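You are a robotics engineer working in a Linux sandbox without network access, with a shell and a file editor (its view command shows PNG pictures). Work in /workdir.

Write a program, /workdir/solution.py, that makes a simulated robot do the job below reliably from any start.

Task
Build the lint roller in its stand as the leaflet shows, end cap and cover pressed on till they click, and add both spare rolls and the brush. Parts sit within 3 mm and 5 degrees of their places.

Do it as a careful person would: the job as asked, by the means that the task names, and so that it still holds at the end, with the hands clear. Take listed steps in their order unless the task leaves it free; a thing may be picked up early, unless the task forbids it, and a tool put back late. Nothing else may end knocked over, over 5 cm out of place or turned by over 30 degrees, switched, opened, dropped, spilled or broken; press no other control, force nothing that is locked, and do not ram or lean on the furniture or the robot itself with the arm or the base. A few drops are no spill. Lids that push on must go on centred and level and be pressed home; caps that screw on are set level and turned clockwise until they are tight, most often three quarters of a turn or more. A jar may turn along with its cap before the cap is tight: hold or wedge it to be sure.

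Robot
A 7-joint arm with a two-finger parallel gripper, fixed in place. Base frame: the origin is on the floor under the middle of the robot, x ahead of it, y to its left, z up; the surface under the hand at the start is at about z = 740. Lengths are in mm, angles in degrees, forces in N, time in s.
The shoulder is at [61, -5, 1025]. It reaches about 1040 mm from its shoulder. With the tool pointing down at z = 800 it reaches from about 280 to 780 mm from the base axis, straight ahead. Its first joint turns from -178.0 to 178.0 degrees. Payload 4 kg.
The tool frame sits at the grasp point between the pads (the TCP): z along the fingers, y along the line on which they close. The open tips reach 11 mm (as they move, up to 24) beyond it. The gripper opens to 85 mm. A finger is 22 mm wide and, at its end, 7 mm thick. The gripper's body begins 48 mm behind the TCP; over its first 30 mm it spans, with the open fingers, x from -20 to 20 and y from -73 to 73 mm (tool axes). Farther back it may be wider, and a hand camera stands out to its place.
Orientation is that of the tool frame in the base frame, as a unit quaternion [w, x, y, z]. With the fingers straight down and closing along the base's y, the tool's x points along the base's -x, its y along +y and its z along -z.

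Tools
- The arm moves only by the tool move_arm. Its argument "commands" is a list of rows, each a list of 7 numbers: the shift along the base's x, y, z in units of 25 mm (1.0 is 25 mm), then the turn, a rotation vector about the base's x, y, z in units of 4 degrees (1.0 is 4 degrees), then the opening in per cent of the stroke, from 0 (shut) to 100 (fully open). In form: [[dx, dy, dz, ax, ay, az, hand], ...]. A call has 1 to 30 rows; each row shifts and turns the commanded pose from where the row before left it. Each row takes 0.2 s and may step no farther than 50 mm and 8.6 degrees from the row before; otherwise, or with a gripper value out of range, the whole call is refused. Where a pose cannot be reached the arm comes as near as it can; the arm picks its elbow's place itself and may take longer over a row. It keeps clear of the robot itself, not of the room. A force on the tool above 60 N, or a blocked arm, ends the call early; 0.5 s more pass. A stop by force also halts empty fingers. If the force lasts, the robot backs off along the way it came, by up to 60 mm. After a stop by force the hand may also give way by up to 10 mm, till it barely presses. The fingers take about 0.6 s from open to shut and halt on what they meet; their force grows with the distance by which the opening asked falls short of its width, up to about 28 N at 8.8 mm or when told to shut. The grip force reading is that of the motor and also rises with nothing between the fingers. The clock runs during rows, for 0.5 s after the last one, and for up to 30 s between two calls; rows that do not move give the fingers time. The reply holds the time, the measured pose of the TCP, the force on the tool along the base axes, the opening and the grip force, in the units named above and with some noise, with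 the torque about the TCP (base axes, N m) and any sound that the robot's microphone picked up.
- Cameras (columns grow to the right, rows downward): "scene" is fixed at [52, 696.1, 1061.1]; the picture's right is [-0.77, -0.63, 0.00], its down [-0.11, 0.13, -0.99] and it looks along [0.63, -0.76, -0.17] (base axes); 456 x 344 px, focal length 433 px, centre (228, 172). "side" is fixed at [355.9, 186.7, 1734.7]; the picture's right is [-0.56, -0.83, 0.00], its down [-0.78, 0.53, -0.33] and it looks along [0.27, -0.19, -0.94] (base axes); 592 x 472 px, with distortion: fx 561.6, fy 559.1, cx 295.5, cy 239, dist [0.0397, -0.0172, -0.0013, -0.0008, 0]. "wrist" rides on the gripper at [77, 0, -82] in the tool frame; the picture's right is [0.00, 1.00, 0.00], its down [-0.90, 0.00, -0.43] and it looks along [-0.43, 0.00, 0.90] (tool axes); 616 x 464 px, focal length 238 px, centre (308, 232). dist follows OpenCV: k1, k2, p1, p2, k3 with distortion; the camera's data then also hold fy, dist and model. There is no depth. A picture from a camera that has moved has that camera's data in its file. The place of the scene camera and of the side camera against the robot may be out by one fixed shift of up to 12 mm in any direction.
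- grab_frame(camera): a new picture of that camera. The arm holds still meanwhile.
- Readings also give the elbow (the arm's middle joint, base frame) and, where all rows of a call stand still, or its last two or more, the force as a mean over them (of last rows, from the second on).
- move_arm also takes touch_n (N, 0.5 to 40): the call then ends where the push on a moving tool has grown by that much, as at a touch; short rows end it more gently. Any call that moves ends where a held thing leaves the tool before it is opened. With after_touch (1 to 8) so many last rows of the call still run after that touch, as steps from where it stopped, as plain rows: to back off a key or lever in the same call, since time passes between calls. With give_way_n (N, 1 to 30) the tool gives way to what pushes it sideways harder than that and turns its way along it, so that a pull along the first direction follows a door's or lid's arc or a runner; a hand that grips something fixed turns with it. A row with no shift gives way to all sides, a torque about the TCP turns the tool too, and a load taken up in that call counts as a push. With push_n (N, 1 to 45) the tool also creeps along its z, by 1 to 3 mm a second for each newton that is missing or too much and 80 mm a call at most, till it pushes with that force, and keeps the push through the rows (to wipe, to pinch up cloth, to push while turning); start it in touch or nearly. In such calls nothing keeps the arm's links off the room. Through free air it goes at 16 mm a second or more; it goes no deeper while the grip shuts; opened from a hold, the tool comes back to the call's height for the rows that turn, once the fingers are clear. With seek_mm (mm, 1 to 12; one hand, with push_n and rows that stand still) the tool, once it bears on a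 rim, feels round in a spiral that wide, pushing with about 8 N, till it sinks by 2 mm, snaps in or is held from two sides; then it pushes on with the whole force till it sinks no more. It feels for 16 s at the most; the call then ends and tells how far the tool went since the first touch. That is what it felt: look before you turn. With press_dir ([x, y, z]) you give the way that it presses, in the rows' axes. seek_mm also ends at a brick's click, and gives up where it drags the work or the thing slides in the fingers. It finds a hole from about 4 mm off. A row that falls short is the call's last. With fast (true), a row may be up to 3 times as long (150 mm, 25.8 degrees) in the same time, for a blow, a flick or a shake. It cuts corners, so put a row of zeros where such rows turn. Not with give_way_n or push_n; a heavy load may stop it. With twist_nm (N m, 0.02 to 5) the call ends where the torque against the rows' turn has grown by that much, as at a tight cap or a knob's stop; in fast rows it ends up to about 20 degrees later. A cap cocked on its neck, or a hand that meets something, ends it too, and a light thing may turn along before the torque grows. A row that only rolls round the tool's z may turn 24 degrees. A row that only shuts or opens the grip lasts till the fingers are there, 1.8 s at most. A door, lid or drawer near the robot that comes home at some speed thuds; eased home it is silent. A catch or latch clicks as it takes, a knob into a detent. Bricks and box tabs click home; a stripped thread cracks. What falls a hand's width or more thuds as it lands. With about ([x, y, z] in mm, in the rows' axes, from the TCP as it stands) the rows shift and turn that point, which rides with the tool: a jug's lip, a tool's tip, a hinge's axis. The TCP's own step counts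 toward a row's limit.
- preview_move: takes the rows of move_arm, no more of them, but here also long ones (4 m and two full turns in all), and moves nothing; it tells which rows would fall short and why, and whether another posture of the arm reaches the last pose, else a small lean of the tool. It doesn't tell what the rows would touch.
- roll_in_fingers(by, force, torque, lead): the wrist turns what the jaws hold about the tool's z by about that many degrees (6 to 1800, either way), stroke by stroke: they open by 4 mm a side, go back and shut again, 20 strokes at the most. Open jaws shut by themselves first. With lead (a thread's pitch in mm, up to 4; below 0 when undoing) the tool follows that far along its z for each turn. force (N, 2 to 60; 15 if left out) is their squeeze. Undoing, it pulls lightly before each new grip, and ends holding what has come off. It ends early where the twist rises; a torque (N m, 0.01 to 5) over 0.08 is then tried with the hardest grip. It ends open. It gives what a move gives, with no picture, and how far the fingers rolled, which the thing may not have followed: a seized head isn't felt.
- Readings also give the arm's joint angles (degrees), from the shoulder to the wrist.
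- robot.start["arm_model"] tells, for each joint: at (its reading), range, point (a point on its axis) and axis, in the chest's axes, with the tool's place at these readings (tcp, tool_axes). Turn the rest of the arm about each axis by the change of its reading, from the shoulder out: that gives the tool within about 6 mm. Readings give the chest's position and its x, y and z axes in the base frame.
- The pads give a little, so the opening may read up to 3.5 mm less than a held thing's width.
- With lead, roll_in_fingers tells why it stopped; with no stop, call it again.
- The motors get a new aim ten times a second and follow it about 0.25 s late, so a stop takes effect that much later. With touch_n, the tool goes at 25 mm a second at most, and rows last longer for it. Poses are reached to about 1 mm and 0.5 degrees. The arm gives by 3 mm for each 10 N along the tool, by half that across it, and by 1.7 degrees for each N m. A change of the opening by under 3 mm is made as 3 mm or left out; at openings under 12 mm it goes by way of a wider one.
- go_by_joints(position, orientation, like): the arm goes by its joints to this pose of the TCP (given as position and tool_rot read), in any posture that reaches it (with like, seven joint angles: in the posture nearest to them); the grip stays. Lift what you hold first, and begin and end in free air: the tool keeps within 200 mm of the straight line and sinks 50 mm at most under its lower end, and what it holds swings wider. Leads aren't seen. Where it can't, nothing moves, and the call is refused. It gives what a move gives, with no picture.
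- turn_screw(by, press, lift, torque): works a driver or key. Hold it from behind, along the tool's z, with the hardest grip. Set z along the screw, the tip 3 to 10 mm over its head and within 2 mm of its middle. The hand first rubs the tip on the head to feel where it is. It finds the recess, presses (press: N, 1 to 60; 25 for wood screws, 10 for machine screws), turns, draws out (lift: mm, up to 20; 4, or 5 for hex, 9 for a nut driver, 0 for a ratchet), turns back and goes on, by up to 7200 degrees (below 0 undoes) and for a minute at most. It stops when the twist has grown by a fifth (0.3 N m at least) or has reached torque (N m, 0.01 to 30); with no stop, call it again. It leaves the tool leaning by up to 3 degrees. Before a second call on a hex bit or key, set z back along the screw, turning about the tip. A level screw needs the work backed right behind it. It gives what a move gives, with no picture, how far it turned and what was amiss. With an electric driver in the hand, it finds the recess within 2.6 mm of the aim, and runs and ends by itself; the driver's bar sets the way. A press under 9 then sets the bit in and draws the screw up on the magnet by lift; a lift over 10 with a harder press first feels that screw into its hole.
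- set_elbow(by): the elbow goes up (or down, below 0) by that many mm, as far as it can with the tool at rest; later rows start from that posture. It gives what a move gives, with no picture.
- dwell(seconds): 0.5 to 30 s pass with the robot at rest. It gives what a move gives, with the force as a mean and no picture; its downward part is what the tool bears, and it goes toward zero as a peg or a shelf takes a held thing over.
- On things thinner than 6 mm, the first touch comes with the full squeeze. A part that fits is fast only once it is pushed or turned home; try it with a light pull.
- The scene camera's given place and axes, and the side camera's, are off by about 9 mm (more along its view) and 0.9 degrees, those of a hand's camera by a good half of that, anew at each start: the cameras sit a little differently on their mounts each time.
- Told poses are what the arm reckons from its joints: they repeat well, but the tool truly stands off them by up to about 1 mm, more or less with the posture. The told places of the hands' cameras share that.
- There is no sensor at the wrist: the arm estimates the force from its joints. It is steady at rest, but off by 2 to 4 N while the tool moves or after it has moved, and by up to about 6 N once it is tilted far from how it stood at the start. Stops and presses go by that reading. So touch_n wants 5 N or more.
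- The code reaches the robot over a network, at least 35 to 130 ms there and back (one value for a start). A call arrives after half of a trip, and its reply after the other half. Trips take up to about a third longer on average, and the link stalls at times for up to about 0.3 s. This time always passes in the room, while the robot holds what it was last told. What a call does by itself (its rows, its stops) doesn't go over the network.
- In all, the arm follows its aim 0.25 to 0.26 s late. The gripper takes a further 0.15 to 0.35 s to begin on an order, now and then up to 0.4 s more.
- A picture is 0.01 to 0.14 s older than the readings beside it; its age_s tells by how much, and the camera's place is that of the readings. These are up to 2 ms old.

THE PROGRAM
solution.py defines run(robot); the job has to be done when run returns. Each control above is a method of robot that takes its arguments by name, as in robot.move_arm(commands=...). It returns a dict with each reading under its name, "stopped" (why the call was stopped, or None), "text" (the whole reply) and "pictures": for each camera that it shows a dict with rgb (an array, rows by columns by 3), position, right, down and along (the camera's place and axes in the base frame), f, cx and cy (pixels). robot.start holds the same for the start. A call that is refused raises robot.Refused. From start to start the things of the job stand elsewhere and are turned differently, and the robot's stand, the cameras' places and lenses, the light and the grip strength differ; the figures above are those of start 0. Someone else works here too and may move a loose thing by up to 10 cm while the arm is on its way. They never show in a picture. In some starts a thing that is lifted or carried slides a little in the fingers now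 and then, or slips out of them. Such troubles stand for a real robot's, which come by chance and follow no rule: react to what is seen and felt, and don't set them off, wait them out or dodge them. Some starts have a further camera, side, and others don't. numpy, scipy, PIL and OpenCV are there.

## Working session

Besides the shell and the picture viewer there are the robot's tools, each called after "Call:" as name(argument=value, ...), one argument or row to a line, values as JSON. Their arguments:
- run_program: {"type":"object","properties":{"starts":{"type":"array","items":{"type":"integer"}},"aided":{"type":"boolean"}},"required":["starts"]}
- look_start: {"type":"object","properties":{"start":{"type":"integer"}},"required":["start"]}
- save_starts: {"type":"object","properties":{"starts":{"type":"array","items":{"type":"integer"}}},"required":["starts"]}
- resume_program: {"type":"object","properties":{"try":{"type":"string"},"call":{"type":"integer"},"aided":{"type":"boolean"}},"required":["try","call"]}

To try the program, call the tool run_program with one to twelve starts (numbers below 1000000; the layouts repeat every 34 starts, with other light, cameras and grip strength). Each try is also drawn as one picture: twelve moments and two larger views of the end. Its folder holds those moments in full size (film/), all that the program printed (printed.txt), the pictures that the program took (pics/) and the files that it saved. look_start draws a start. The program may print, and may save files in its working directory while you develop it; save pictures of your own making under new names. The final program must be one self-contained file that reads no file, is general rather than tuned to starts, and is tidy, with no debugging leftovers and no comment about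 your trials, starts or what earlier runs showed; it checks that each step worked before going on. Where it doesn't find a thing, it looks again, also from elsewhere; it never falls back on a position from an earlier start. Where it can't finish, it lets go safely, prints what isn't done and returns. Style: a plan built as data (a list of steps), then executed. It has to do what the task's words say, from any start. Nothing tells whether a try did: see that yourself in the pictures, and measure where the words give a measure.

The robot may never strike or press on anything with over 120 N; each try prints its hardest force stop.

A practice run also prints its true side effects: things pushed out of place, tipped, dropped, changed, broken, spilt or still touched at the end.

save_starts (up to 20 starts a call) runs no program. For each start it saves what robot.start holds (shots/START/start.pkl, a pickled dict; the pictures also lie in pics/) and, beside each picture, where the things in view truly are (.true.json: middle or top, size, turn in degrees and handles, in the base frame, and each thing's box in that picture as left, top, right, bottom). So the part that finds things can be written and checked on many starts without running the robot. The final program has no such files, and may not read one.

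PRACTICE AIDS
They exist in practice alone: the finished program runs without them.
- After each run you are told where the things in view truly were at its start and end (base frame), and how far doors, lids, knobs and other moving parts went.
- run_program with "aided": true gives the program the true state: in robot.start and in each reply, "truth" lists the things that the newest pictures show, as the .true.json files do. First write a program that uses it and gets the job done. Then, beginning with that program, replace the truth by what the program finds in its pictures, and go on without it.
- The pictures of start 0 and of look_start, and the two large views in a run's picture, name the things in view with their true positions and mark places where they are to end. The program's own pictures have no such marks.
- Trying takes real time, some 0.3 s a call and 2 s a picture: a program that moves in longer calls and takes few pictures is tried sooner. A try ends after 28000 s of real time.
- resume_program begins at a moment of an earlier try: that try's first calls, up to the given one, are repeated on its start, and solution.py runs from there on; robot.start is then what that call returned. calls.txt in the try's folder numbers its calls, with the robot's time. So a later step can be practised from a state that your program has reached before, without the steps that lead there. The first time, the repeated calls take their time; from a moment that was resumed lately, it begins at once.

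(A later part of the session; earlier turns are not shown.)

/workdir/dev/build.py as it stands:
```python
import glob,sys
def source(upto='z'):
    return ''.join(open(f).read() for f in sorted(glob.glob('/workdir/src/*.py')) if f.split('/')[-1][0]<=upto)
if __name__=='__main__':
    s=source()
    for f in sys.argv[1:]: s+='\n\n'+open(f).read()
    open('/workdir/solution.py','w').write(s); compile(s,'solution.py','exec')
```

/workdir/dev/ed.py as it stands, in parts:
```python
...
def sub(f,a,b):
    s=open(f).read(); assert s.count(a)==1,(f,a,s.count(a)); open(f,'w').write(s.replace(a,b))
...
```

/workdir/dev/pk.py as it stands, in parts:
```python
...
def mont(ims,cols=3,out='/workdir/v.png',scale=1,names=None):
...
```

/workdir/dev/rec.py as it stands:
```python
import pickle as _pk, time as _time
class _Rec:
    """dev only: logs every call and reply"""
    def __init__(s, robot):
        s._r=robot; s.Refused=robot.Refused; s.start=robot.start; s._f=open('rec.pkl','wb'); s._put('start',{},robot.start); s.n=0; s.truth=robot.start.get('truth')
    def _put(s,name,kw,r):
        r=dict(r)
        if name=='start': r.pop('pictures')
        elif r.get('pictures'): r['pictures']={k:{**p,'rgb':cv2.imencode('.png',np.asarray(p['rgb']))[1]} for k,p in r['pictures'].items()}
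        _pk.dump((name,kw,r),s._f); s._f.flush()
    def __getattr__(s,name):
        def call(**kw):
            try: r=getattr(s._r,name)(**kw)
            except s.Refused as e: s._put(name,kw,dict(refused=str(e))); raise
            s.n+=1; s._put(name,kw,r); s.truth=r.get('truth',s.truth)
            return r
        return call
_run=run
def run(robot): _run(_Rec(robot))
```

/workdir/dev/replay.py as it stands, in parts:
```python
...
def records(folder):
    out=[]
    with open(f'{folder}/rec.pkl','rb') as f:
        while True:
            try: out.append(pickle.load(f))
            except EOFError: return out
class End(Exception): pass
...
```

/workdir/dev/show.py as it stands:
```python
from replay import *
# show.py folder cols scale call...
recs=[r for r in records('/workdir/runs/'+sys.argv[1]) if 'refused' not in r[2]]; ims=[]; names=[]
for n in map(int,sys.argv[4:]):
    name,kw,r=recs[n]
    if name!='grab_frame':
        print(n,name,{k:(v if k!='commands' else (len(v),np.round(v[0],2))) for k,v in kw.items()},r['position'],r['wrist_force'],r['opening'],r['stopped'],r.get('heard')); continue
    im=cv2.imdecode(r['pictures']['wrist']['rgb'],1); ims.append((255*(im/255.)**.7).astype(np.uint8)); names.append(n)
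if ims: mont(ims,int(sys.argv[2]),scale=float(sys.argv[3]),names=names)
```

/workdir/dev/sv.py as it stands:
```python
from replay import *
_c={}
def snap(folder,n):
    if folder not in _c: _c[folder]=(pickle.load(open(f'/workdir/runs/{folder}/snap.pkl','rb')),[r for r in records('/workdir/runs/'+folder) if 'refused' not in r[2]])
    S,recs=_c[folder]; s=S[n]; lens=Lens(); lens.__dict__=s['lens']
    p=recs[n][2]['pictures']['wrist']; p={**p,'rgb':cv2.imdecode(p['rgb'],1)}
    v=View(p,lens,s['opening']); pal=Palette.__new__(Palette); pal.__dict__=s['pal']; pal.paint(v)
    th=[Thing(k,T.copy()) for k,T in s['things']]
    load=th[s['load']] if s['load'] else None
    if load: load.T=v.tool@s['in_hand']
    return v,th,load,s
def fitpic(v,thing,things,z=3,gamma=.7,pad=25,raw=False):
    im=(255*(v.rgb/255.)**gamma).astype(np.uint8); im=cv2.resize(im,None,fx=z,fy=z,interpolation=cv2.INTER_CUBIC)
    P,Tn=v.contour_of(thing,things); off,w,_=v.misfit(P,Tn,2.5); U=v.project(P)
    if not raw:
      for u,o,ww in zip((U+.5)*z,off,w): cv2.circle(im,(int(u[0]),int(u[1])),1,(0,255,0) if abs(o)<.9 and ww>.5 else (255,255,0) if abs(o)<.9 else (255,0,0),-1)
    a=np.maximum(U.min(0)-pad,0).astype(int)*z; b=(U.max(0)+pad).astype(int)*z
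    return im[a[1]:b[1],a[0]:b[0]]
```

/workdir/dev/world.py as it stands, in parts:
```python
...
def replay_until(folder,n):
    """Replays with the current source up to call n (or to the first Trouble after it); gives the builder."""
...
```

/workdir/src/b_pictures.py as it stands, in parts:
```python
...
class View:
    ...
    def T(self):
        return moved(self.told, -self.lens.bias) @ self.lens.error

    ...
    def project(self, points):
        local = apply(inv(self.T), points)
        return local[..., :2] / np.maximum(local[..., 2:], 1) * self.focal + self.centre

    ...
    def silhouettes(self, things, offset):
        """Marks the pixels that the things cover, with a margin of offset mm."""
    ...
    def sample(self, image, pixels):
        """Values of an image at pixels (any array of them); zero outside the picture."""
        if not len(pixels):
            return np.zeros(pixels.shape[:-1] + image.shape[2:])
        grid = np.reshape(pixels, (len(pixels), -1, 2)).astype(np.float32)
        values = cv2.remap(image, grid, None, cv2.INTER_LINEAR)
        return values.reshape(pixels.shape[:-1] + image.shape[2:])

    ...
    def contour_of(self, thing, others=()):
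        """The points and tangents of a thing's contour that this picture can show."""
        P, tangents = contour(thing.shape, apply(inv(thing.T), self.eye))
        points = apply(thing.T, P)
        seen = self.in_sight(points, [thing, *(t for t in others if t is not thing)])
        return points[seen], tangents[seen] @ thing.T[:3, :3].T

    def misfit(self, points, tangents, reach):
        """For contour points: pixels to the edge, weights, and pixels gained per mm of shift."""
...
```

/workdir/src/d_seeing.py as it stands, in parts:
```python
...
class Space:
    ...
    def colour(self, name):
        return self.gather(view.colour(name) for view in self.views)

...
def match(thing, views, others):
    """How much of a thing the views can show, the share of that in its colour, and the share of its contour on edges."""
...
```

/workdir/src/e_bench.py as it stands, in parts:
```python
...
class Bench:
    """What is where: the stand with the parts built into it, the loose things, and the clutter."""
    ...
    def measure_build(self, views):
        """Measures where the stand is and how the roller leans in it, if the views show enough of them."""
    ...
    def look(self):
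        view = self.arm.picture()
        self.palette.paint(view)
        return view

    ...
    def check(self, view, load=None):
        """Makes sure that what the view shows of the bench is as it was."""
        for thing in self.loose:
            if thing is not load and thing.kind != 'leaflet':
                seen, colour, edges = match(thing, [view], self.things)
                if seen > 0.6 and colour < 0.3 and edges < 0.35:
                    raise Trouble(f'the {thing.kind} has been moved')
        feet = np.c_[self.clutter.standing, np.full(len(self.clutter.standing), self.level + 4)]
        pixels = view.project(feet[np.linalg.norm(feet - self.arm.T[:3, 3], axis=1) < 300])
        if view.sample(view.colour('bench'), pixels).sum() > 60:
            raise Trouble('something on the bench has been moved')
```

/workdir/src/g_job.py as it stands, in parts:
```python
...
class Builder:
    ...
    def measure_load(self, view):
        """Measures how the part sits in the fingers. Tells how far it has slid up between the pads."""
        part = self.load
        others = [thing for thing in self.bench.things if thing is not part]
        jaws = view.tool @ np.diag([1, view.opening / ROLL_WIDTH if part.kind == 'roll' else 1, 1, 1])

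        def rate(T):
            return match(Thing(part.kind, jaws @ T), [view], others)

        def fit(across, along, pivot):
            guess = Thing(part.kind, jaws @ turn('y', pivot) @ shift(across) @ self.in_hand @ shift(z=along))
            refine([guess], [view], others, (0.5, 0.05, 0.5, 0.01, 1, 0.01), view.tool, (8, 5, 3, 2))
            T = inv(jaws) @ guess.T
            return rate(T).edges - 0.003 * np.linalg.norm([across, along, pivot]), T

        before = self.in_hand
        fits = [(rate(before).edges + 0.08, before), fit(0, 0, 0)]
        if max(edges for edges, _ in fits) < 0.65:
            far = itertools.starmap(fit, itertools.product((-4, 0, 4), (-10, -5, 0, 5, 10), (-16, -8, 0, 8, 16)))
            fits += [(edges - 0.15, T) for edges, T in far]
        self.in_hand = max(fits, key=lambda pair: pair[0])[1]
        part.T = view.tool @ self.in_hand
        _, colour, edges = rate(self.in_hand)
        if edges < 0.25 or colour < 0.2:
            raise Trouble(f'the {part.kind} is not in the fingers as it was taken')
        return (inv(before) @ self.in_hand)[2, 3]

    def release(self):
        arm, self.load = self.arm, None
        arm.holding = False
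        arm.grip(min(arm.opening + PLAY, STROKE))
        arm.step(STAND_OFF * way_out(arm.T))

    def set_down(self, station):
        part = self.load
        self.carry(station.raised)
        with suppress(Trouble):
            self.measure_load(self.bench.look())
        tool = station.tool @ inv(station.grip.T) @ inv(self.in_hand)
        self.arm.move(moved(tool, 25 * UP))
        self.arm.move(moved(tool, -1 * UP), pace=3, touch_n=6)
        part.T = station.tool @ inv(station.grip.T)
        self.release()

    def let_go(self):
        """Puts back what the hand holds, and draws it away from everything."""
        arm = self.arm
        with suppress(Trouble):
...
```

```bash
cd /workdir/runs; for s in 2 3 8; do echo "--- $s"; grep -n -B8 -A12 "not in the fingers" 019_start$s/log.txt | cut -c1-200; done; echo; grep -h "load cover" 019_start*/log.txt | cut -c1-170
```

```text
--- 2
61-158   build [-0.  0. -0.] [-0.  0. -0.] m 0.80 0.97 0.91 tip [ 0.61 -0.19  0.  ] off [-0.2  -0.45  0.04] m 0.09 0.69 1.00
62-175   build [ 0.36 -0.42 -0.  ] [-0.    0.   -0.07] m 0.80 0.99 0.84 tip [ 0.58 -0.19 -0.  ] off [-0.41 -0.35  0.04] m 0.08 0.55 1.00
63-175 pressed cap
64-175 == step 3 True 57s
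65-178   measure cover [-0.02 -0.15  0.  ] [-0.    0.   -0.27] m 1.00 0.70 0.70 est-true [ 0.06  0.6  -0.35] tilt 90/90.0
66-180   measure cover [ 0.15 -0.14  0.  ] [ 0.   -0.    0.01] m 1.00 0.76 0.66 est-true [ 0.21  0.46 -0.35] tilt 90/90.0
67-185   measure cover [ 0.19 -0.01  0.  ] [-0.    0.   -0.02] m 1.00 0.74 0.59 est-true [ 0.39  0.47 -0.35] tilt 90/90.0
68-187 picked cover cost 12 tilt 15 op 54.3 [19. 60. -6. 48.  1. 58. 19.]
69:191 measure_load TROUBLE the cover is not in the fingers as it was taken
70:191 insert TROUBLE the cover is not in the fingers as it was taken
71:191 build_in TROUBLE the cover is not in the fingers as it was taken
72-197   load cover [0. 0. 0.] [0. 0. 0.]  -> m 0.91 0.63 0.59 est-true [ 0.76  0.3  -0.05] tilt 89/89.9
73-201 set down
74-231   build [-0.14  0.63  0.03] [-0.   -0.    0.01] m 5.14 0.98 0.87 tip [0.1  0.4  0.02] off [-0.16 -0.1   0.04] m 1.24 0.81 0.86
75-231   open end evidence -0.1537
76-231 survey 13 level 739.5 4 stan(645,-13,0) leaf(863,-3,29) roll(532,-96,0) roll(542,5,0) brus(501,-203,0) cove(749,318,90)
77-235   measure cover [-0.47 -0.48  0.  ] [ 0.   -0.   -0.18] m 1.00 0.84 0.70 est-true [-0.08  0.05 -0.35] tilt 90/90.0
78-237   measure cover [-0.04  0.13  0.  ] [ 0.   -0.   -0.01] m 1.00 0.74 0.64 est-true [-0.13  0.18 -0.35] tilt 90/90.0
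79-242   measure cover [ 0.93 -0.01  0.  ] [ 0.   -0.   -0.24] m 1.00 0.67 0.50 est-true [ 0.65  0.34 -0.35] tilt 90/90.0
80-244 picked cover cost 14 tilt 30 op 52.8 [ 12.  53. -15.  72.   0.  28.  23.]
81-247   load cover [-0.83  0.   -1.89] [-0.    0.56  0.  ]  -> m 0.90 0.26 0.63 est-true [ 0.33 -0.08 -2.06] tilt 0/0.6
82-247   build [0. 0. 0.] [0. 0. 0.] m 0.13 0.92 0.44 tip [0. 0. 0.] off [-0.16 -0.1   0.04] m 0.00 0.00 0.00
83-252   load cover [ 0.04 -0.   -0.87] [ 0.    0.36 -0.  ]  -> m 0.87 0.26 0.63 est-true [-0.38 -0.15 -1.59] tilt 1/0.7
--- 3
54-129   build [-0. -0. -0.] [-0. -0. -0.] m 0.78 0.98 0.91 tip [ 1.24 -0.47 -0.  ] off [ 0.65 -0.01 -0.35] m 0.08 0.11 1.00
55-145   build [-0.03  0.24  0.  ] [-0.   -0.    0.03] m 0.79 0.98 0.88 tip [0.6  0.38 0.  ] off [ 0.41  0.65 -0.35] m 0.08 0.02 1.00
56-145 pressed cap
57-145 == step 3 True 53s
58-148   measure cover [-0.73 -0.27 -0.  ] [ 0.    0.   -0.11] m 1.00 0.87 0.69 est-true [ 1.05 -0.14 -0.33] tilt 90/90.0
59-150   measure cover [ 0.01 -0.08 -0.  ] [-0.   -0.    0.04] m 1.00 0.86 0.65 est-true [ 1.05 -0.26 -0.33] tilt 90/90.0
60-155   measure cover [ 0.24 -0.39  0.  ] [-0.   -0.   -0.01] m 0.99 0.79 0.65 est-true [ 1.29 -0.63 -0.33] tilt 90/90.0
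61-157 picked cover cost 52 tilt 21 op 52.9 [ 19.  49.   5.  75. -12.  36. -29.]
62:161 measure_load TROUBLE the cover is not in the fingers as it was taken
63:161 insert TROUBLE the cover is not in the fingers as it was taken
64:161 build_in TROUBLE the cover is not in the fingers as it was taken
65-167   load cover [0. 0. 0.] [0. 0. 0.]  -> m 0.91 0.72 0.51 est-true [ 1.55 -0.71 -0.36] tilt 90/90.6
66-171 set down
67-195   build [-0.27 -0.23  0.04] [-0.   -0.    0.05] m 5.25 0.96 0.80 tip [-0.26  0.25  0.04] off [-0.07  0.66 -0.35] m 1.45 0.68 0.72
68-195   open end evidence 0.1261
69-195 survey 11 level 739.6 4 stan(708,-211,0) leaf(887,-88,29) roll(600,-150,0) roll(530,-126,0) brus(601,-238,0) cove(741,204,90)
70-200   measure cover [-0.76 -0.24  0.  ] [-0.   -0.   -0.09] m 1.00 0.82 0.69 est-true [ 0.53 -0.33 -0.25] tilt 90/90.0
71-202   measure cover [ 0.04 -0.23  0.  ] [-0.   -0.    0.25] m 1.00 0.69 0.60 est-true [ 0.49 -0.78 -0.25] tilt 90/90.0
72-207   measure cover [0.01 0.31 0.  ] [-0.   -0.    0.03] m 0.90 0.59 0.60 est-true [ 0.5  -0.5  -0.25] tilt 90/90.0
73-209 picked cover cost 70 tilt 15 op 54.3 [ -3.  62. -42.  56.  29.  60. 133.]
74-215   load cover [0. 0. 0.] [0. 0. 0.]  -> m 0.80 0.35 0.50 est-true [-0.97  0.14 -0.93] tilt 1/0.6
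75-215   build [0. 0. 0.] [0. 0. 0.] m 0.04 0.92 0.21 tip [0. 0. 0.] off [-0.07  0.66 -0.35] m 0.00 0.00 0.00
76-220   load cover [0. 0. 0.] [0. 0. 0.]  -> m 0.80 0.45 0.50 est-true [-1.    0.54 -0.95] tilt 1/0.5
--- 8
54-127   build [-0.   -0.01 -0.01] [-0.    0.    0.01] m 0.81 0.98 0.91 tip [ 0.53  0.64 -0.  ] off [ 0.09 -0.6  -0.08] m 0.09 0.40 1.00
55-144   build [-0.43  0.17 -0.01] [-0.    0.    0.11] m 0.80 0.99 0.89 tip [ 0.22  1.14 -0.01] off [-0.11  0.74 -0.08] m 0.09 0.33 1.00
56-144 pressed cap
57-144 == step 3 True 55s
58-147   measure cover [ 0.79 -0.6  -0.  ] [-0.   -0.    0.09] m 1.00 0.83 0.70 est-true [2.31 0.63 0.48] tilt 90/90.0
59-149   measure cover [0.19 0.4  0.  ] [ 0.    0.   -0.15] m 1.00 0.78 0.68 est-true [2.36 1.   0.48] tilt 90/90.0
60-154   measure cover [-0.19 -0.03  0.  ] [ 0.    0.   -0.13] m 0.98 0.68 0.67 est-true [2.06 0.95 0.48] tilt 90/90.0
61-156 picked cover cost 25 tilt 15 op 54.4 [ 58.  70. -14.  28.   3.  72.  42.]
62:159 measure_load TROUBLE the cover is not in the fingers as it was taken
63:159 insert TROUBLE the cover is not in the fingers as it was taken
64:159 build_in TROUBLE the cover is not in the fingers as it was taken
65-164   load cover [0. 0. 0.] [0. 0. 0.]  -> m 0.90 0.67 0.56 est-true [1.2  1.17 0.89] tilt 90/90.4
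66-168 set down
67-193   build [0.07 0.56 0.06] [-0.   -0.   -0.04] m 5.27 0.99 0.83 tip [-0.23  0.37  0.06] off [-0.19  0.32 -0.07] m 1.33 0.78 0.88
68-193   open end evidence -0.1082
69-193 survey 10 level 740.5 4 stan(461,371,0) leaf(625,530,29) roll(622,202,0) roll(410,276,0) brus(578,402,0) cove(376,713,90)
70-197   measure cover [ 0.97  0.37 -0.  ] [-0.   -0.   -0.04] m 1.00 0.70 0.69 est-true [1.44 0.72 0.68] tilt 90/90.0
71-199   measure cover [0.25 0.81 0.  ] [ 0.    0.   -0.14] m 1.00 0.76 0.64 est-true [1.56 1.5  0.68] tilt 90/90.0
72-204   measure cover [-0.2  -0.63  0.  ] [ 0.    0.   -0.17] m 0.98 0.74 0.67 est-true [1.21 0.83 0.68] tilt 90/90.0
73-206 picked cover cost 22 tilt 15 op 54.1 [ 58.  70. -14.  27.   3.  73.  42.]
74-209   load cover [ 0.44  0.06 -0.51] [-0.    0.42  0.  ]  -> m 0.90 0.32 0.74 est-true [ 0.59  0.75 -0.07] tilt 0/0.3
75-209   build [0. 0. 0.] [0. 0. 0.] m 0.01 0.41 0.88 tip [0. 0. 0.] off [-0.19  0.32 -0.07] m 0.00 0.00 0.00
76-214   load cover [0. 0. 0.] [0. 0. 0.]  -> m 0.88 0.22 0.72 est-true [ 0.33  1.26 -0.9 ] tilt 0/0.3

154   load cover [-0.03  0.02  0.55] [-0.    0.04 -0.  ]  -> m 0.90 0.68 0.69 est-true [ 0.12 -1.57  0.58] tilt 0/0.1
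159   load cover [0. 0. 0.] [0. 0. 0.]  -> m 0.90 0.63 0.73 est-true [ 0.01 -1.88  0.21] tilt 0/0.1
165   load cover [-0.95 -0.01 -2.69] [ 0.   -1.76  0.  ]  -> m 0.71 0.53 0.62 est-true [-1.19 -0.56 -1.59] tilt 0/1.7
170   load cover [0. 0. 0.] [0. 0. 0.]  -> m 0.70 0.53 0.59 est-true [-1.68 -0.81 -1.35] tilt 1/0.1
195   load cover [0.21 0.01 0.69] [0. 0. 0.]  -> m 0.90 0.54 0.62 est-true [ 0.96  0.86 -1.95] tilt 1/0.4
200   load cover [0. 0. 0.] [0. 0. 0.]  -> m 0.90 0.52 0.66 est-true [ 0.07  0.71 -2.05] tilt 0/0.4
162   load cover [-0.46 -0.01 -2.37] [ 0.   -1.52  0.  ]  -> m 0.72 0.51 0.76 est-true [-0.64  1.09 -0.35] tilt 0/2.0
167   load cover [0. 0. 0.] [0. 0. 0.]  -> m 0.72 0.59 0.66 est-true [-0.12  0.86 -0.9 ] tilt 1/0.7
197   load cover [0. 0. 0.] [0. 0. 0.]  -> m 0.91 0.63 0.59 est-true [ 0.76  0.3  -0.05] tilt 89/89.9
247   load cover [-0.83  0.   -1.89] [-0.    0.56  0.  ]  -> m 0.90 0.26 0.63 est-true [ 0.33 -0.08 -2.06] tilt 0/0.6
252   load cover [ 0.04 -0.   -0.87] [ 0.    0.36 -0.  ]  -> m 0.87 0.26 0.63 est-true [-0.38 -0.15 -1.59] tilt 1/0.7
167   load cover [0. 0. 0.] [0. 0. 0.]  -> m 0.91 0.72 0.51 est-true [ 1.55 -0.71 -0.36] tilt 90/90.6
215   load cover [0. 0. 0.] [0. 0. 0.]  -> m 0.80 0.35 0.50 est-true [-0.97  0.14 -0.93] tilt 1/0.6
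220   load cover [0. 0. 0.] [0. 0. 0.]  -> m 0.80 0.45 0.50 est-true [-1.    0.54 -0.95] tilt 1/0.5
159   load cover [ 0.78 -0.01  0.99] [0.   0.74 0.  ]  -> m 0.88 0.54 0.58 est-true [ 2.48 -1.54 -0.96] tilt 1/0.4
164   load cover [0. 0. 0.] [0. 0. 0.]  -> m 0.88 0.52 0.57 est-true [ 1.96 -1.94 -1.87] tilt 1/0.5
188   load cover [0.67 0.01 0.21] [-0.    0.14 -0.  ]  -> m 0.89 0.61 0.67 est-true [-0.34  0.85 -0.53] tilt 0/0.2
193   load cover [0. 0. 0.] [0. 0. 0.]  -> m 0.89 0.54 0.69 est-true [ 0.14  0.55 -0.71] tilt 0/0.2
199   load cover [-0.6   0.03  0.2 ] [ 0.    0.07 -0.  ]  -> m 0.72 0.79 0.43 est-true [-3.31  0.97 -2.21] tilt 89/90.2
220   load cover [-0.27 -0.02  0.87] [0.   0.82 0.  ]  -> m 0.88 0.63 0.53 est-true [ 0.33 -0.51 -1.19] tilt 0/0.1
225   load cover [0. 0. 0.] [0. 0. 0.]  -> m 0.88 0.62 0.46 est-true [-0.13  0.43 -1.85] tilt 1/0.9
158   load cover [0. 0. 0.] [0. 0. 0.]  -> m 0.86 0.53 0.53 est-true [ 0.09  0.08 -0.61] tilt 1/0.4
163   load cover [0. 0. 0.] [0. 0. 0.]  -> m 0.86 0.56 0.53 est-true [ 0.44  0.27 -0.27] tilt 1/0.9
164   load cover [0. 0. 0.] [0. 0. 0.]  -> m 0.90 0.67 0.56 est-true [1.2  1.17 0.89] tilt 90/90.4
209   load cover [ 0.44  0.06 -0.51] [-0.    0.42  0.  ]  -> m 0.90 0.32 0.74 est-true [ 0.59  0.75 -0.07] tilt 0/0.3
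214   load cover [0. 0. 0.] [0. 0. 0.]  -> m 0.88 0.22 0.72 est-true [ 0.33  1.26 -0.9 ] tilt 0/0.3
163   load cover [ 0.49 -0.01 -2.22] [ 0.   -1.43  0.  ]  -> m 0.72 0.56 0.57 est-true [-0.14 -0.17 -0.51] tilt 0/1.5
168   load cover [0. 0. 0.] [0. 0. 0.]  -> m 0.72 0.57 0.59 est-true [ 0.35 -0.89 -0.87] tilt 1/0.3
```

```bash
cd /workdir/dev; cat > q.py <<'E'
from sv import *
ims=[];names=[]
for f,n in (('019_start2',191),('019_start3',161),('019_start8',159),('019_start5',51)):
    v,th,load,s=snap(f,n)
    t=load if f!='019_start5' else th[0]
    print(f,match(t,[v],th))
    im=(255*(v.rgb/255.)**.7).astype(np.uint8)
    P,Tn=v.contour_of(t,th); off,w,_=v.misfit(P,Tn,2.5); U=v.project(P)
    for u,o,ww in zip(U,off,w): cv2.circle(im,(int(u[0]),int(u[1])),1,(0,255,0) if abs(o)<.9 else (255,0,0),-1)
    ims.append(im); names.append(f)
mont(ims,2,scale=1,names=names)
E
python3 q.py; grep -n -B12 -A6 "stand is not" ../runs/019_start5/log.txt | cut -c1-200
```

```text
019_start2 Match(seen=0.9192307692307692, colour=np.float32(0.13227102), edges=np.float64(0.31539259424832494))
019_start3 Match(seen=0.9038461538461539, colour=np.float32(0.09545264), edges=np.float64(0.4379449288693272))
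019_start8 Match(seen=0.9, colour=np.float32(0.1569286), edges=np.float64(0.43444628098712157))
019_start5 Match(seen=0.32669322709163345, colour=np.float32(0.29984042), edges=np.float64(0.3471494661751775))
1- 25   build [-0.01  0.    0.05] [-0. -0.  0.] m 6.00 0.99 0.85
2- 25   open end evidence 0.1012
3- 25 survey 11 level 740.2 0 stan(758,-36,0) leaf(971,-120,29) hand(857,306,0) roll(813,-253,0) roll(848,-48,0) roll(632,-125,0) spoo(666,348,0) brus(585,-38,0) cap(704,212,0) cove(627,129,90)
4- 29   measure handle [ 0.05  0.41 -0.  ] [-0. -0. -0.] m 1.00 1.00 0.94 est-true [ 0.56  0.26 -0.3 ] tilt 0/0.0
5- 31   measure handle [-0.13 -0.27 -0.  ] [ 0.  0. -0.] m 0.95 1.00 0.89 est-true [ 0.43 -0.02 -0.3 ] tilt 0/0.0
6- 36   measure handle [-0.48  0.01 -0.  ] [-0. -0.  0.] m 0.93 1.00 0.98 est-true [-0.05 -0.01 -0.3 ] tilt 0/0.0
7- 38 picked handle cost 2 tilt 40 op 11.6 [ 15.  57. -10.  48.  -0.  37.  13.]
8- 42   load handle [ 0.65 -0.01  0.66] [-0.   -0.22 -0.  ]  -> m 0.00 0.00 0.87 est-true [ 0.1   0.23 -2.31] tilt 0/0.2
9- 42   build [0. 0. 0.] [0. 0. 0.] m 0.04 0.85 0.93
10- 47   load handle [0. 0. 0.] [0. 0. 0.]  -> m 0.00 0.00 0.80 est-true [ 0.27  0.68 -1.32] tilt 0/0.2
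11- 47   build [0. 0. 0.] [0. 0. 0.] m 0.04 0.94 0.75
12- 48 slid handle True [ 0.08  0.65 -1.72] [ 0.31  0.2  -0.33] F [-1.  -1.  -0.1]  clicks 0 [-27.  52. -36.  79.  -7.  29.  59.]
13: 51 measure_build TROUBLE the stand is not where it was
14: 51 insert TROUBLE the stand is not where it was
15: 51 build_in TROUBLE the stand is not where it was
16- 77   build [0.07 0.19 0.03] [-0.   -0.   -0.04] m 6.00 0.89 0.77
17- 77   open end evidence 0.0992
18- 77   confirm handle True m 5.29 0.98 0.86 est-true [ 0.46  0.22 -0.55] tilt 0/0.2
19- 77 survey 11 level 740.2 1 stan(758,-36,0) leaf(972,-121,29) roll(813,-253,0) roll(632,-125,0) roll(848,-47,0) spoo(666,348,0) brus(585,-38,0) cap(704,212,0) cove(627,130,90)
20- 77 == step 0 True 197s
21- 81   measure spool [ 0.07 -0.23  0.  ] [-0. -0. -0.] m 1.00 0.97 0.88 est-true [-0.67 -0.6  -0.15] tilt 0/0.0
```

View /workdir/v.png

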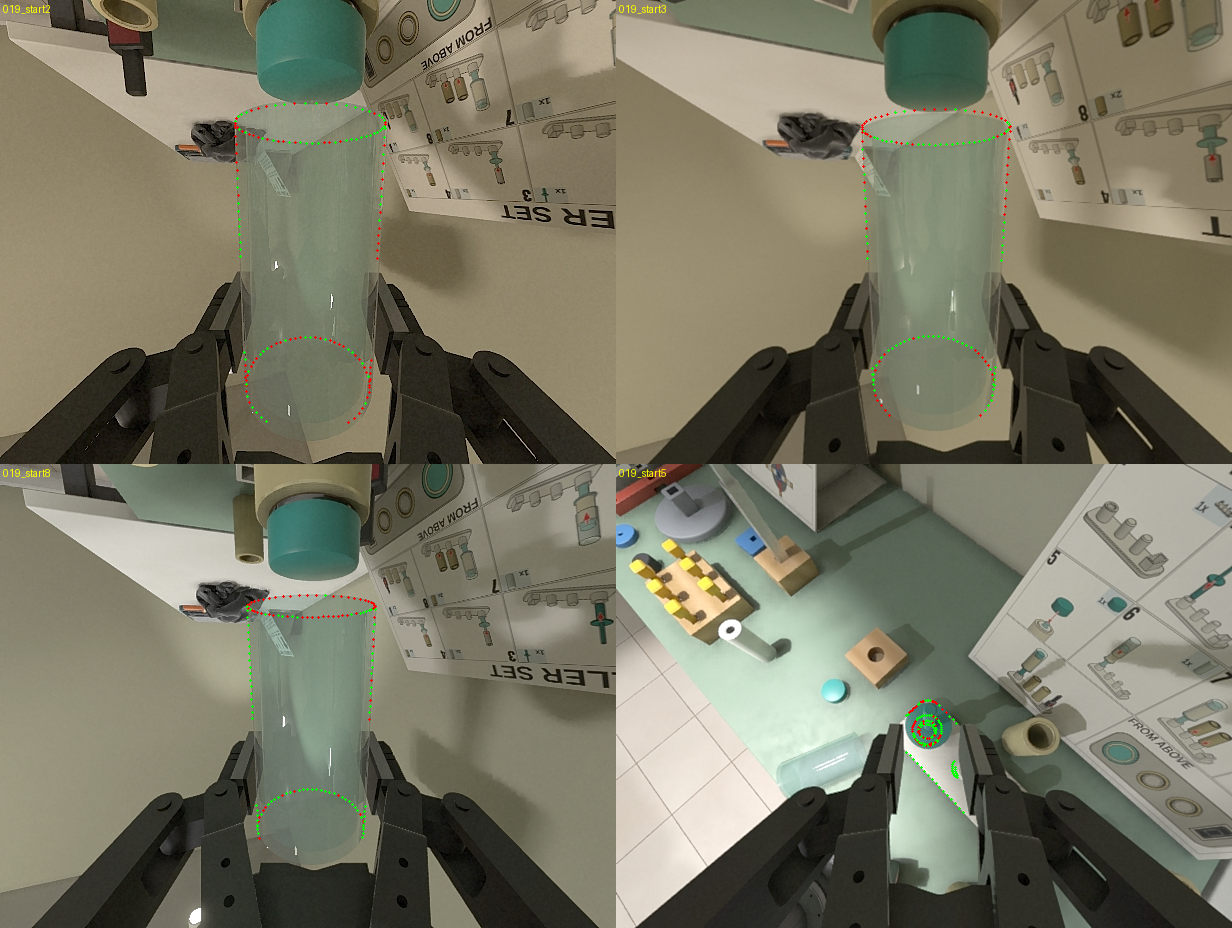

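```bash
cd /workdir/runs; grep -n -B7 -A8 "something on the bench" 019_start5/log.txt 019_start11/log.txt | cut -c1-220 | grep -v "insert TR\|build_in TR"; cd ../dev; python3 show.py 019_start11 2 1 209 259; cp ../v.png ../v1.png;  python3 show.py 019_start5 2 1 233; cat world.py; cat replay.py
```

```text
019_start5/log.txt-76-218 == step 4 True 87s
019_start5/log.txt-77-222   measure roll [ 0.03  0.06 -0.  ] [ 0. -0.  0.] m 1.00 1.00 0.94 est-true [-0.06  0.65 -0.15] tilt 0/0.0
019_start5/log.txt-78-224   measure roll [-0.07  0.1  -0.  ] [-0. -0. -0.] m 1.00 0.99 0.97 est-true [-0.14  0.76 -0.15] tilt 0/0.0
019_start5/log.txt-79-228   measure roll [ 0.32 -0.4  -0.  ] [-0. -0. -0.] m 1.00 0.98 0.96 est-true [ 0.18  0.36 -0.15] tilt 0/0.0
019_start5/log.txt-80-230 picked roll cost 6 tilt 40 op 43.2 [-26.  60. -30.  60.  -3.  34.  49.]
019_start5/log.txt-81-233   load roll [0. 0. 0.] [0. 0. 0.]  -> m 0.00 0.00 0.69 est-true [0.23 0.41 0.14] tilt 1/0.2
019_start5/log.txt-82-233   build [-0.15  0.39  0.  ] [ 0.   -0.   -0.07] m 0.37 0.98 0.87 tip [-0.52  0.32  0.  ] off [ 0.13 -0.46 -0.34] m 0.11 0.00 0.79
019_start5/log.txt:83:233 check TROUBLE something on the bench has been moved
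019_start5/log.txt-86-237   load roll [0. 0. 0.] [0. 0. 0.]  -> m 0.00 0.00 0.78 est-true [0.16 0.82 0.13] tilt 1/0.1
019_start5/log.txt-87-241 set down
019_start5/log.txt-88-265   build [ 0.09 -0.44  0.02] [-0.   -0.   -0.01] m 5.36 0.98 0.83 tip [ 0.09 -0.57  0.02] off [ 0.26 -0.48 -0.34] m 1.54 0.52 0.78
019_start5/log.txt-89-265 survey 11 level 740.2 5 stan(758,-36,0) roll(632,-125,0) roll(848,-47,0) brus(585,-38,0)
019_start5/log.txt-90-268   measure roll [-0.09  0.38 -0.  ] [ 0. -0.  0.] m 1.00 0.98 0.86 est-true [ 0.06  0.22 -0.15] tilt 0/0.0
019_start5/log.txt-91-270   measure roll [-0.17  0.28 -0.  ] [ 0. -0.  0.] m 1.00 0.98 0.76 est-true [-0.11  0.51 -0.15] tilt 0/0.0
019_start5/log.txt-92-275   measure roll [-0.04 -0.01 -0.  ] [ 0. -0. -0.] m 1.00 0.99 0.72 est-true [-0.15  0.5  -0.15] tilt 0/0.0
019_start5/log.txt-93-277 picked roll cost 6 tilt 30 op 42.8 [-24.  55.   4.  56. -30.  84. -56.]
--
019_start11/log.txt-72-191 == step 4 True 84s
019_start11/log.txt-73-196   measure roll [ 0.06 -0.2  -0.  ] [-0. -0. -0.] m 1.00 1.00 0.96 est-true [ 0.42 -0.54 -0.51] tilt 0/0.0
019_start11/log.txt-74-198   measure roll [-0.17  0.51 -0.  ] [-0. -0.  0.] m 1.00 1.00 0.97 est-true [ 0.25 -0.03 -0.51] tilt 0/0.0
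019_start11/log.txt-75-203   measure roll [ 0.86 -0.42 -0.  ] [-0.  0. -0.] m 1.00 0.98 0.98 est-true [ 1.11 -0.45 -0.51] tilt 0/0.0
019_start11/log.txt-76-205 picked roll cost 7 tilt 40 op 42.8 [-61.  59. -43.  72.  -2.  42.  71.]
019_start11/log.txt-77-209   load roll [-0.66  0.02 -0.81] [ 0.   -0.35  0.  ]  -> m 0.00 0.00 0.95 est-true [ 0.21 -0.04 -0.8 ] tilt 0/0.3
019_start11/log.txt-78-209   build [ 0.44 -0.2   0.01] [ 0.    0.   -0.01] m 0.38 1.00 0.78 tip [-0.36 -0.38  0.01] off [ 0.42  0.12 -0.36] m 0.10 0.00 0.80
019_start11/log.txt:79:209 check TROUBLE something on the bench has been moved
019_start11/log.txt-82-213   load roll [0. 0. 0.] [-0.  0.  0.]  -> m 0.00 0.00 0.88 est-true [ 0.32 -0.66 -0.  ] tilt 0/0.3
019_start11/log.txt-83-217 set down
019_start11/log.txt-84-245   build [-0.47 -0.29  0.02] [-0. -0.  0.] m 4.93 0.98 0.80 tip [-0.16  0.22  0.02] off [-0.13  0.37 -0.36] m 1.38 0.37 0.76
019_start11/log.txt-85-245 survey 13 level 739.8 5 stan(663,8,0) leaf(838,-9,29) roll(680,-282,0) roll(829,-288,0) brus(710,-199,0)
019_start11/log.txt-86-249   measure roll [ 0.32 -0.11 -0.  ] [-0. -0.  0.] m 1.00 1.00 0.94 est-true [ 0.72 -0.11 -0.51] tilt 0/0.0
019_start11/log.txt-87-251   measure roll [ 0.22 -0.24  0.  ] [-0. -0. -0.] m 1.00 0.99 0.97 est-true [ 0.93 -0.35 -0.51] tilt 0/0.0
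019_start11/log.txt-88-253   measure roll [-0.   -0.48 -0.  ] [-0.  0. -0.] m 1.00 0.98 0.98 est-true [ 0.93 -0.84 -0.51] tilt 0/0.0
019_start11/log.txt-89-255 picked roll cost 7 tilt 40 op 42.8 [-60.  59. -43.  71.  -3.  42.  71.]
019_start11/log.txt-90-259   load roll [ 0.05 -0.    0.26] [ 0.   -0.23  0.  ]  -> m 0.00 0.00 0.87 est-true [-0.    0.58  0.32] tilt 0/0.1
019_start11/log.txt-91-259   build [0.16 0.41 0.02] [ 0.   -0.    0.02] m 0.39 0.99 0.79 tip [-0.03  0.33  0.02] off [-0.03  0.22 -0.36] m 0.11 0.00 0.80
019_start11/log.txt:92:259 check TROUBLE something on the bench has been moved
019_start11/log.txt-95-263   load roll [0. 0. 0.] [ 0. -0.  0.]  -> m 0.00 0.00 0.79 est-true [ 0.47 -0.1  -0.56] tilt 1/0.3
019_start11/log.txt-96-267 set down
019_start11/log.txt-97-295   build [ 0.   -0.23  0.06] [-0.   -0.    0.01] m 5.28 0.98 0.83 tip [ 0.08 -0.17  0.06] off [-0.1   0.32 -0.36] m 1.32 0.38 0.81
019_start11/log.txt-98-295 survey 13 level 739.8 5 stan(663,8,0) leaf(839,-9,29) roll(681,-283,0) roll(830,-288,0) brus(711,-199,0)
019_start11/log.txt-99-299   measure roll [-0.03 -0.46 -0.  ] [ 0. -0.  0.] m 1.00 1.00 0.96 est-true [ 0.2  -0.04 -0.51] tilt 0/0.0
019_start11/log.txt-100-301   measure roll [0.38 0.06 0.  ] [-0. -0. -0.] m 1.00 0.95 0.98 est-true [ 0.58  0.02 -0.51] tilt 0/0.0
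019_start11/log.txt-101-306   measure roll [ 0.09 -0.04 -0.  ] [-0.  0. -0.] m 1.00 0.99 0.94 est-true [ 0.67 -0.02 -0.51] tilt 0/0.0
019_start11/log.txt-102-308 picked roll cost 7 tilt 40 op 42.8 [-60.  59. -43.  71.  -2.  43.  71.]
from replay import *
def replay_until(folder,n):
    """Replays with the current source up to call n (or to the first Trouble after it); gives the builder."""
    R=Replay(folder); B=Builder(R)
    def note(self,reply,f=Arm.note):
        f(self,reply)
        if R.n>=n: raise End('there')
    Arm.note,old=note,Arm.note
    try:
        for k,s in enumerate(PLAN):
            if not B.achieve(k,s): break
    except End as e: print(e,R.n)
    Arm.note=old
    return B
def save(B,f):
    b=B.bench; pickle.dump((b.level,[(t.kind,t.T) for t in b.things],len(b.built),b.clutter.__dict__,B.arm.robot.start,B.arm.q),open(f,'wb'))
def load_world(f):
    level,th,nb,cl,start,q=pickle.load(open(f,'rb'))
    arm=Arm(types.SimpleNamespace(start=start)); arm.q=q; arm.T=arm.chain.forward(q[None])[0][0]; b=Bench(arm); b.level=level; th=[Thing(*t) for t in th]; b.stand=th[0]; b.built=th[1:1+nb]; b.loose=th[1+nb:]
    b.clutter=Clutter.__new__(Clutter); b.clutter.__dict__=cl
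    return arm,b,Planner(arm,b)
if __name__=='__main__': save(replay_until(sys.argv[1],int(sys.argv[2])),sys.argv[3])
from lib import *
import glob
def records(folder):
    out=[]
    with open(f'{folder}/rec.pkl','rb') as f:
        while True:
            try: out.append(pickle.load(f))
            except EOFError: return out
class End(Exception): pass
class Replay:
    class Refused(Exception): pass
    def __init__(s,folder,strict=True):
        s.recs=records(folder if '/' in folder else '/workdir/runs/'+folder); s.start=s.recs[0][2]; s.i=0; s.truth=s.start.get('truth'); s.seen={}; s.n=0
    def __getattr__(s,name):
        def call(**kw):
            s.i+=1; s.n+=1
            if s.i>=len(s.recs): raise End('end')
            n,k,r=s.recs[s.i]
            if n!=name: raise End(f'diverged at {s.i}: {n} vs {name}')
            if 'refused' in r: raise s.Refused(r['refused'])
            r=dict(r); s.truth=r.get('truth',s.truth)
            for t in r.get('truth') or []: s.seen[(t['name'],tuple(np.round(np.array(t['centre'])/20)))]=t
            if r.get('pictures'): r['pictures']={k:{**p,'rgb':cv2.imdecode(p['rgb'],1)} for k,p in r['pictures'].items()}
            return r
        return call
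def topmap(b,z=1.6):
    h=b.clutter.filled.sum(0)*8; im=cv2.applyColorMap(np.clip(h,0,255).astype(np.uint8),cv2.COLORMAP_TURBO)[...,::-1].copy()
    im=cv2.resize(im,None,fx=z,fy=z,interpolation=cv2.INTER_NEAREST)
    for t in b.things:
        for u in ((t.skin(5)-b.clutter.origin)/Space.STEP+.5)*z:
            if 0<=u[1]<im.shape[0] and 0<=u[0]<im.shape[1]: im[int(u[1]),int(u[0])]=255
    return im.transpose(1,0,2)[::-1,::-1]
ALL=['handle','spool','roll','cap','cover','roll','roll','brush']
```

View /workdir/v1.png

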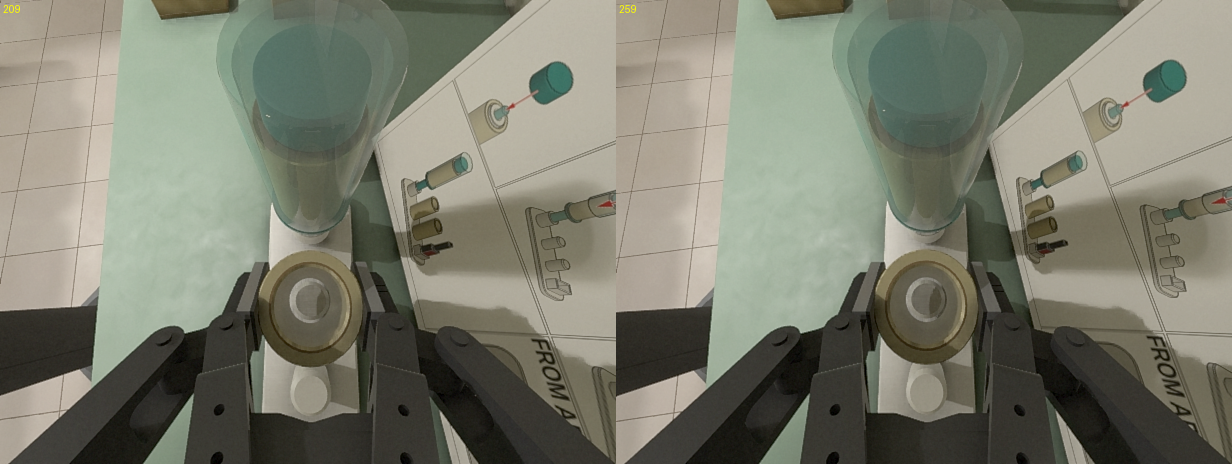

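```bash
cd /workdir/dev; cat > q.py <<'E'
from world import *
ims=[];names=[]
class Stop(Exception): pass
for f,n in (('019_start11',209),('019_start5',233)):
    old=Bench.check
    def chk(self,view,load=None):
        if self.arm.robot.n==n:
            feet = np.c_[self.clutter.standing, np.full(len(self.clutter.standing), self.level + 4)]
            px = view.project(feet[np.linalg.norm(feet - self.arm.T[:3, 3], axis=1) < 300])
            val=view.sample(view.colour('bench'), px)
            cov=view.sample(view.silhouettes(self.things,3),px)
            print(f,val.sum(),(val*(cov==0)).sum())
            im=(255*(view.rgb/255.)**.7).astype(np.uint8)
            for u,x in zip(px,val): cv2.circle(im,(int(u[0]),int(u[1])),1,(255,0,0) if x>.5 else (0,0,255),-1)
            ims.append(im); names.append(f); raise End('x')
        return old(self,view,load)
    Bench.check=chk
    replay_until(f,10000)
    Bench.check=old
mont(ims,2,scale=1,names=names)
E
time python3 q.py
```

```text
019_start11 112.4973 0.0
x 209
handle into the socket: the stand is not where it was
019_start5 197.23943 0.0
x 233
real	1m4.729s
user	1m6.920s
sys	0m0.205s
```

View /workdir/v.png

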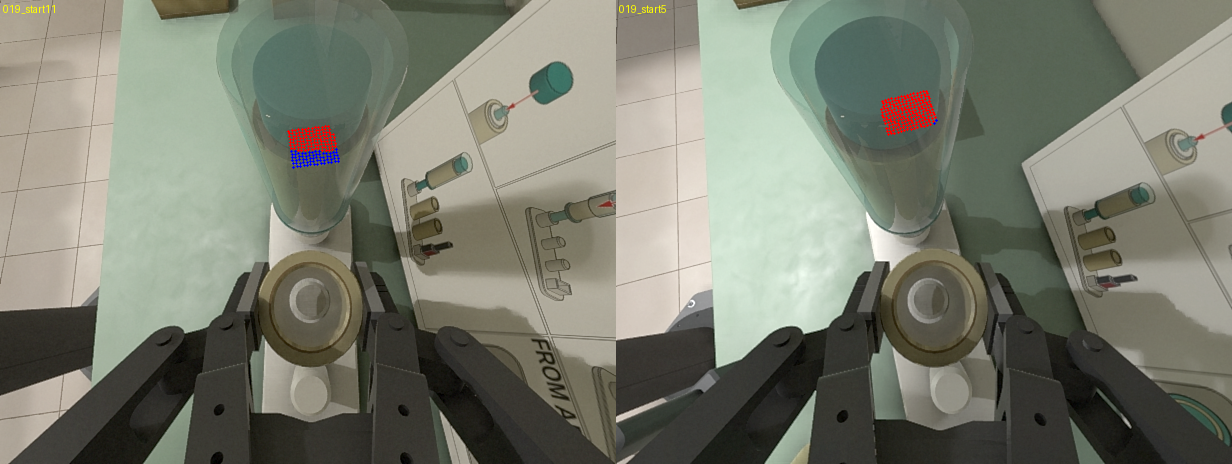

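```bash
cd /workdir/runs; ls -d */ | wc -l; for f in */log.txt; do if grep -q "slipped" $f; then echo "== $f"; grep -B3 -A6 "slipped" $f | grep -v "  measure\|  build\|  load\|insert TR\|build_in TR" | cut -c1-230; fi; done
```

```text
73
== 018_start32/log.txt
 96 slide_in TROUBLE the part slipped out of the fingers
122   open end evidence 0.0625
122   confirm roll False m 3.60 0.04 0.23 
122 survey 11 level 739.3 2 stan(776,-51,0) leaf(961,-82,29) roll(648,-68,0) roll(694,-240,0) brus(661,-155,0) cap(611,172,0) cove(612,280,90)
== 019_start6/log.txt
153 picked cover cost 13 tilt 12 op 54.3 [28. 56. -3. 56.  2. 56.  5.]
154 set_down TROUBLE the part slipped out of the fingers
184   open end evidence 0.0830
184 survey 13 level 739.0 4 stan(629,-50,0) leaf(869,-11,29) roll(605,-251,0) roll(524,-286,0) brus(559,-178,0) cove(691,12,90)
```

```bash
cd /workdir/dev; cat > q.py <<'E'
from replay import *
recs=records('/workdir/runs/019_start6')
for i,(n,k,r) in enumerate(recs):
    if n=='grab_frame': print(list(r.keys()), r['text'][:600]); break
for i,(n,k,r) in enumerate(recs):
    if r.get('heard'): print(i,n,r['heard'],r['stopped'])
E
python3 q.py; cat tl.py; cat ed.py
```

```text
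['stopped', 'text', 'taken', 'truth', 'pictures'] taken
140 move_arm snap None
154 go_by_joints thud the held thing left the tool; the commanded pose is now the measured one
246 move_arm snap None
from replay import *
# tl.py folder name from to : timeline of the true places of a kind
recs=[r for r in records('/workdir/runs/'+sys.argv[1]) if 'refused' not in r[2]]; seen=set()
for n in range(int(sys.argv[3]),min(int(sys.argv[4]),len(recs))):
    name,kw,r=recs[n]; new=[]
    for t in r.get('truth') or []:
        key=(*np.round(np.array(t['centre'])/2),t['tilt']//3)
        if sys.argv[2] in t['name'] and key not in seen: seen.add(key); new.append((t['centre'],t['tilt']))
    if new or r.get('heard') or r.get('stopped'): print(n,name[:4],r.get('position',''),r.get('wrist_force',''),r.get('opening',''),r.get('heard') or '',(r.get('stopped') or '')[:50],*new)
A,B,C,D,Eb,F,G=['/workdir/src/'+x for x in ('a_geometry.py','b_pictures.py','c_arm.py','d_seeing.py','e_bench.py','f_planning.py','g_job.py')]
def sub(f,a,b):
    s=open(f).read(); assert s.count(a)==1,(f,a,s.count(a)); open(f,'w').write(s.replace(a,b))
def span(f,a,b,new):
    s=open(f).read(); assert s.count(a)==1,(f,a,s.count(a)); i=s.index(a); j=s.index(b,i+1) if b else len(s); open(f,'w').write(s[:i]+new+s[j:])
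```

```bash
cd /workdir/dev; cat > e.py <<'E'
from ed import *
sub(G,"        if edges < 0.25 or colour < 0.2:\n","        if edges < 0.25 or (colour < 0.2 and part.kind != 'cover'):\n")
sub(G,"""        self.release()
        bench.loose.remove(part)
        view = bench.look()
        bench.measure_build([view])
""","""        self.release()
        view, part.T = bench.look(), seat
        bench.measure_build([view])
        bench.loose.remove(part)
""")
sub(Eb,"        if view.sample(view.colour('bench'), pixels).sum() > 60:\n","        if view.sample(view.colour('bench') * (1 - view.silhouettes(self.things, 3)), pixels).sum() > 60:\n")
E
python3 e.py; cd ..; python3 dev/build.py dev/log.py dev/rec.py
```

```text
(no output)
```

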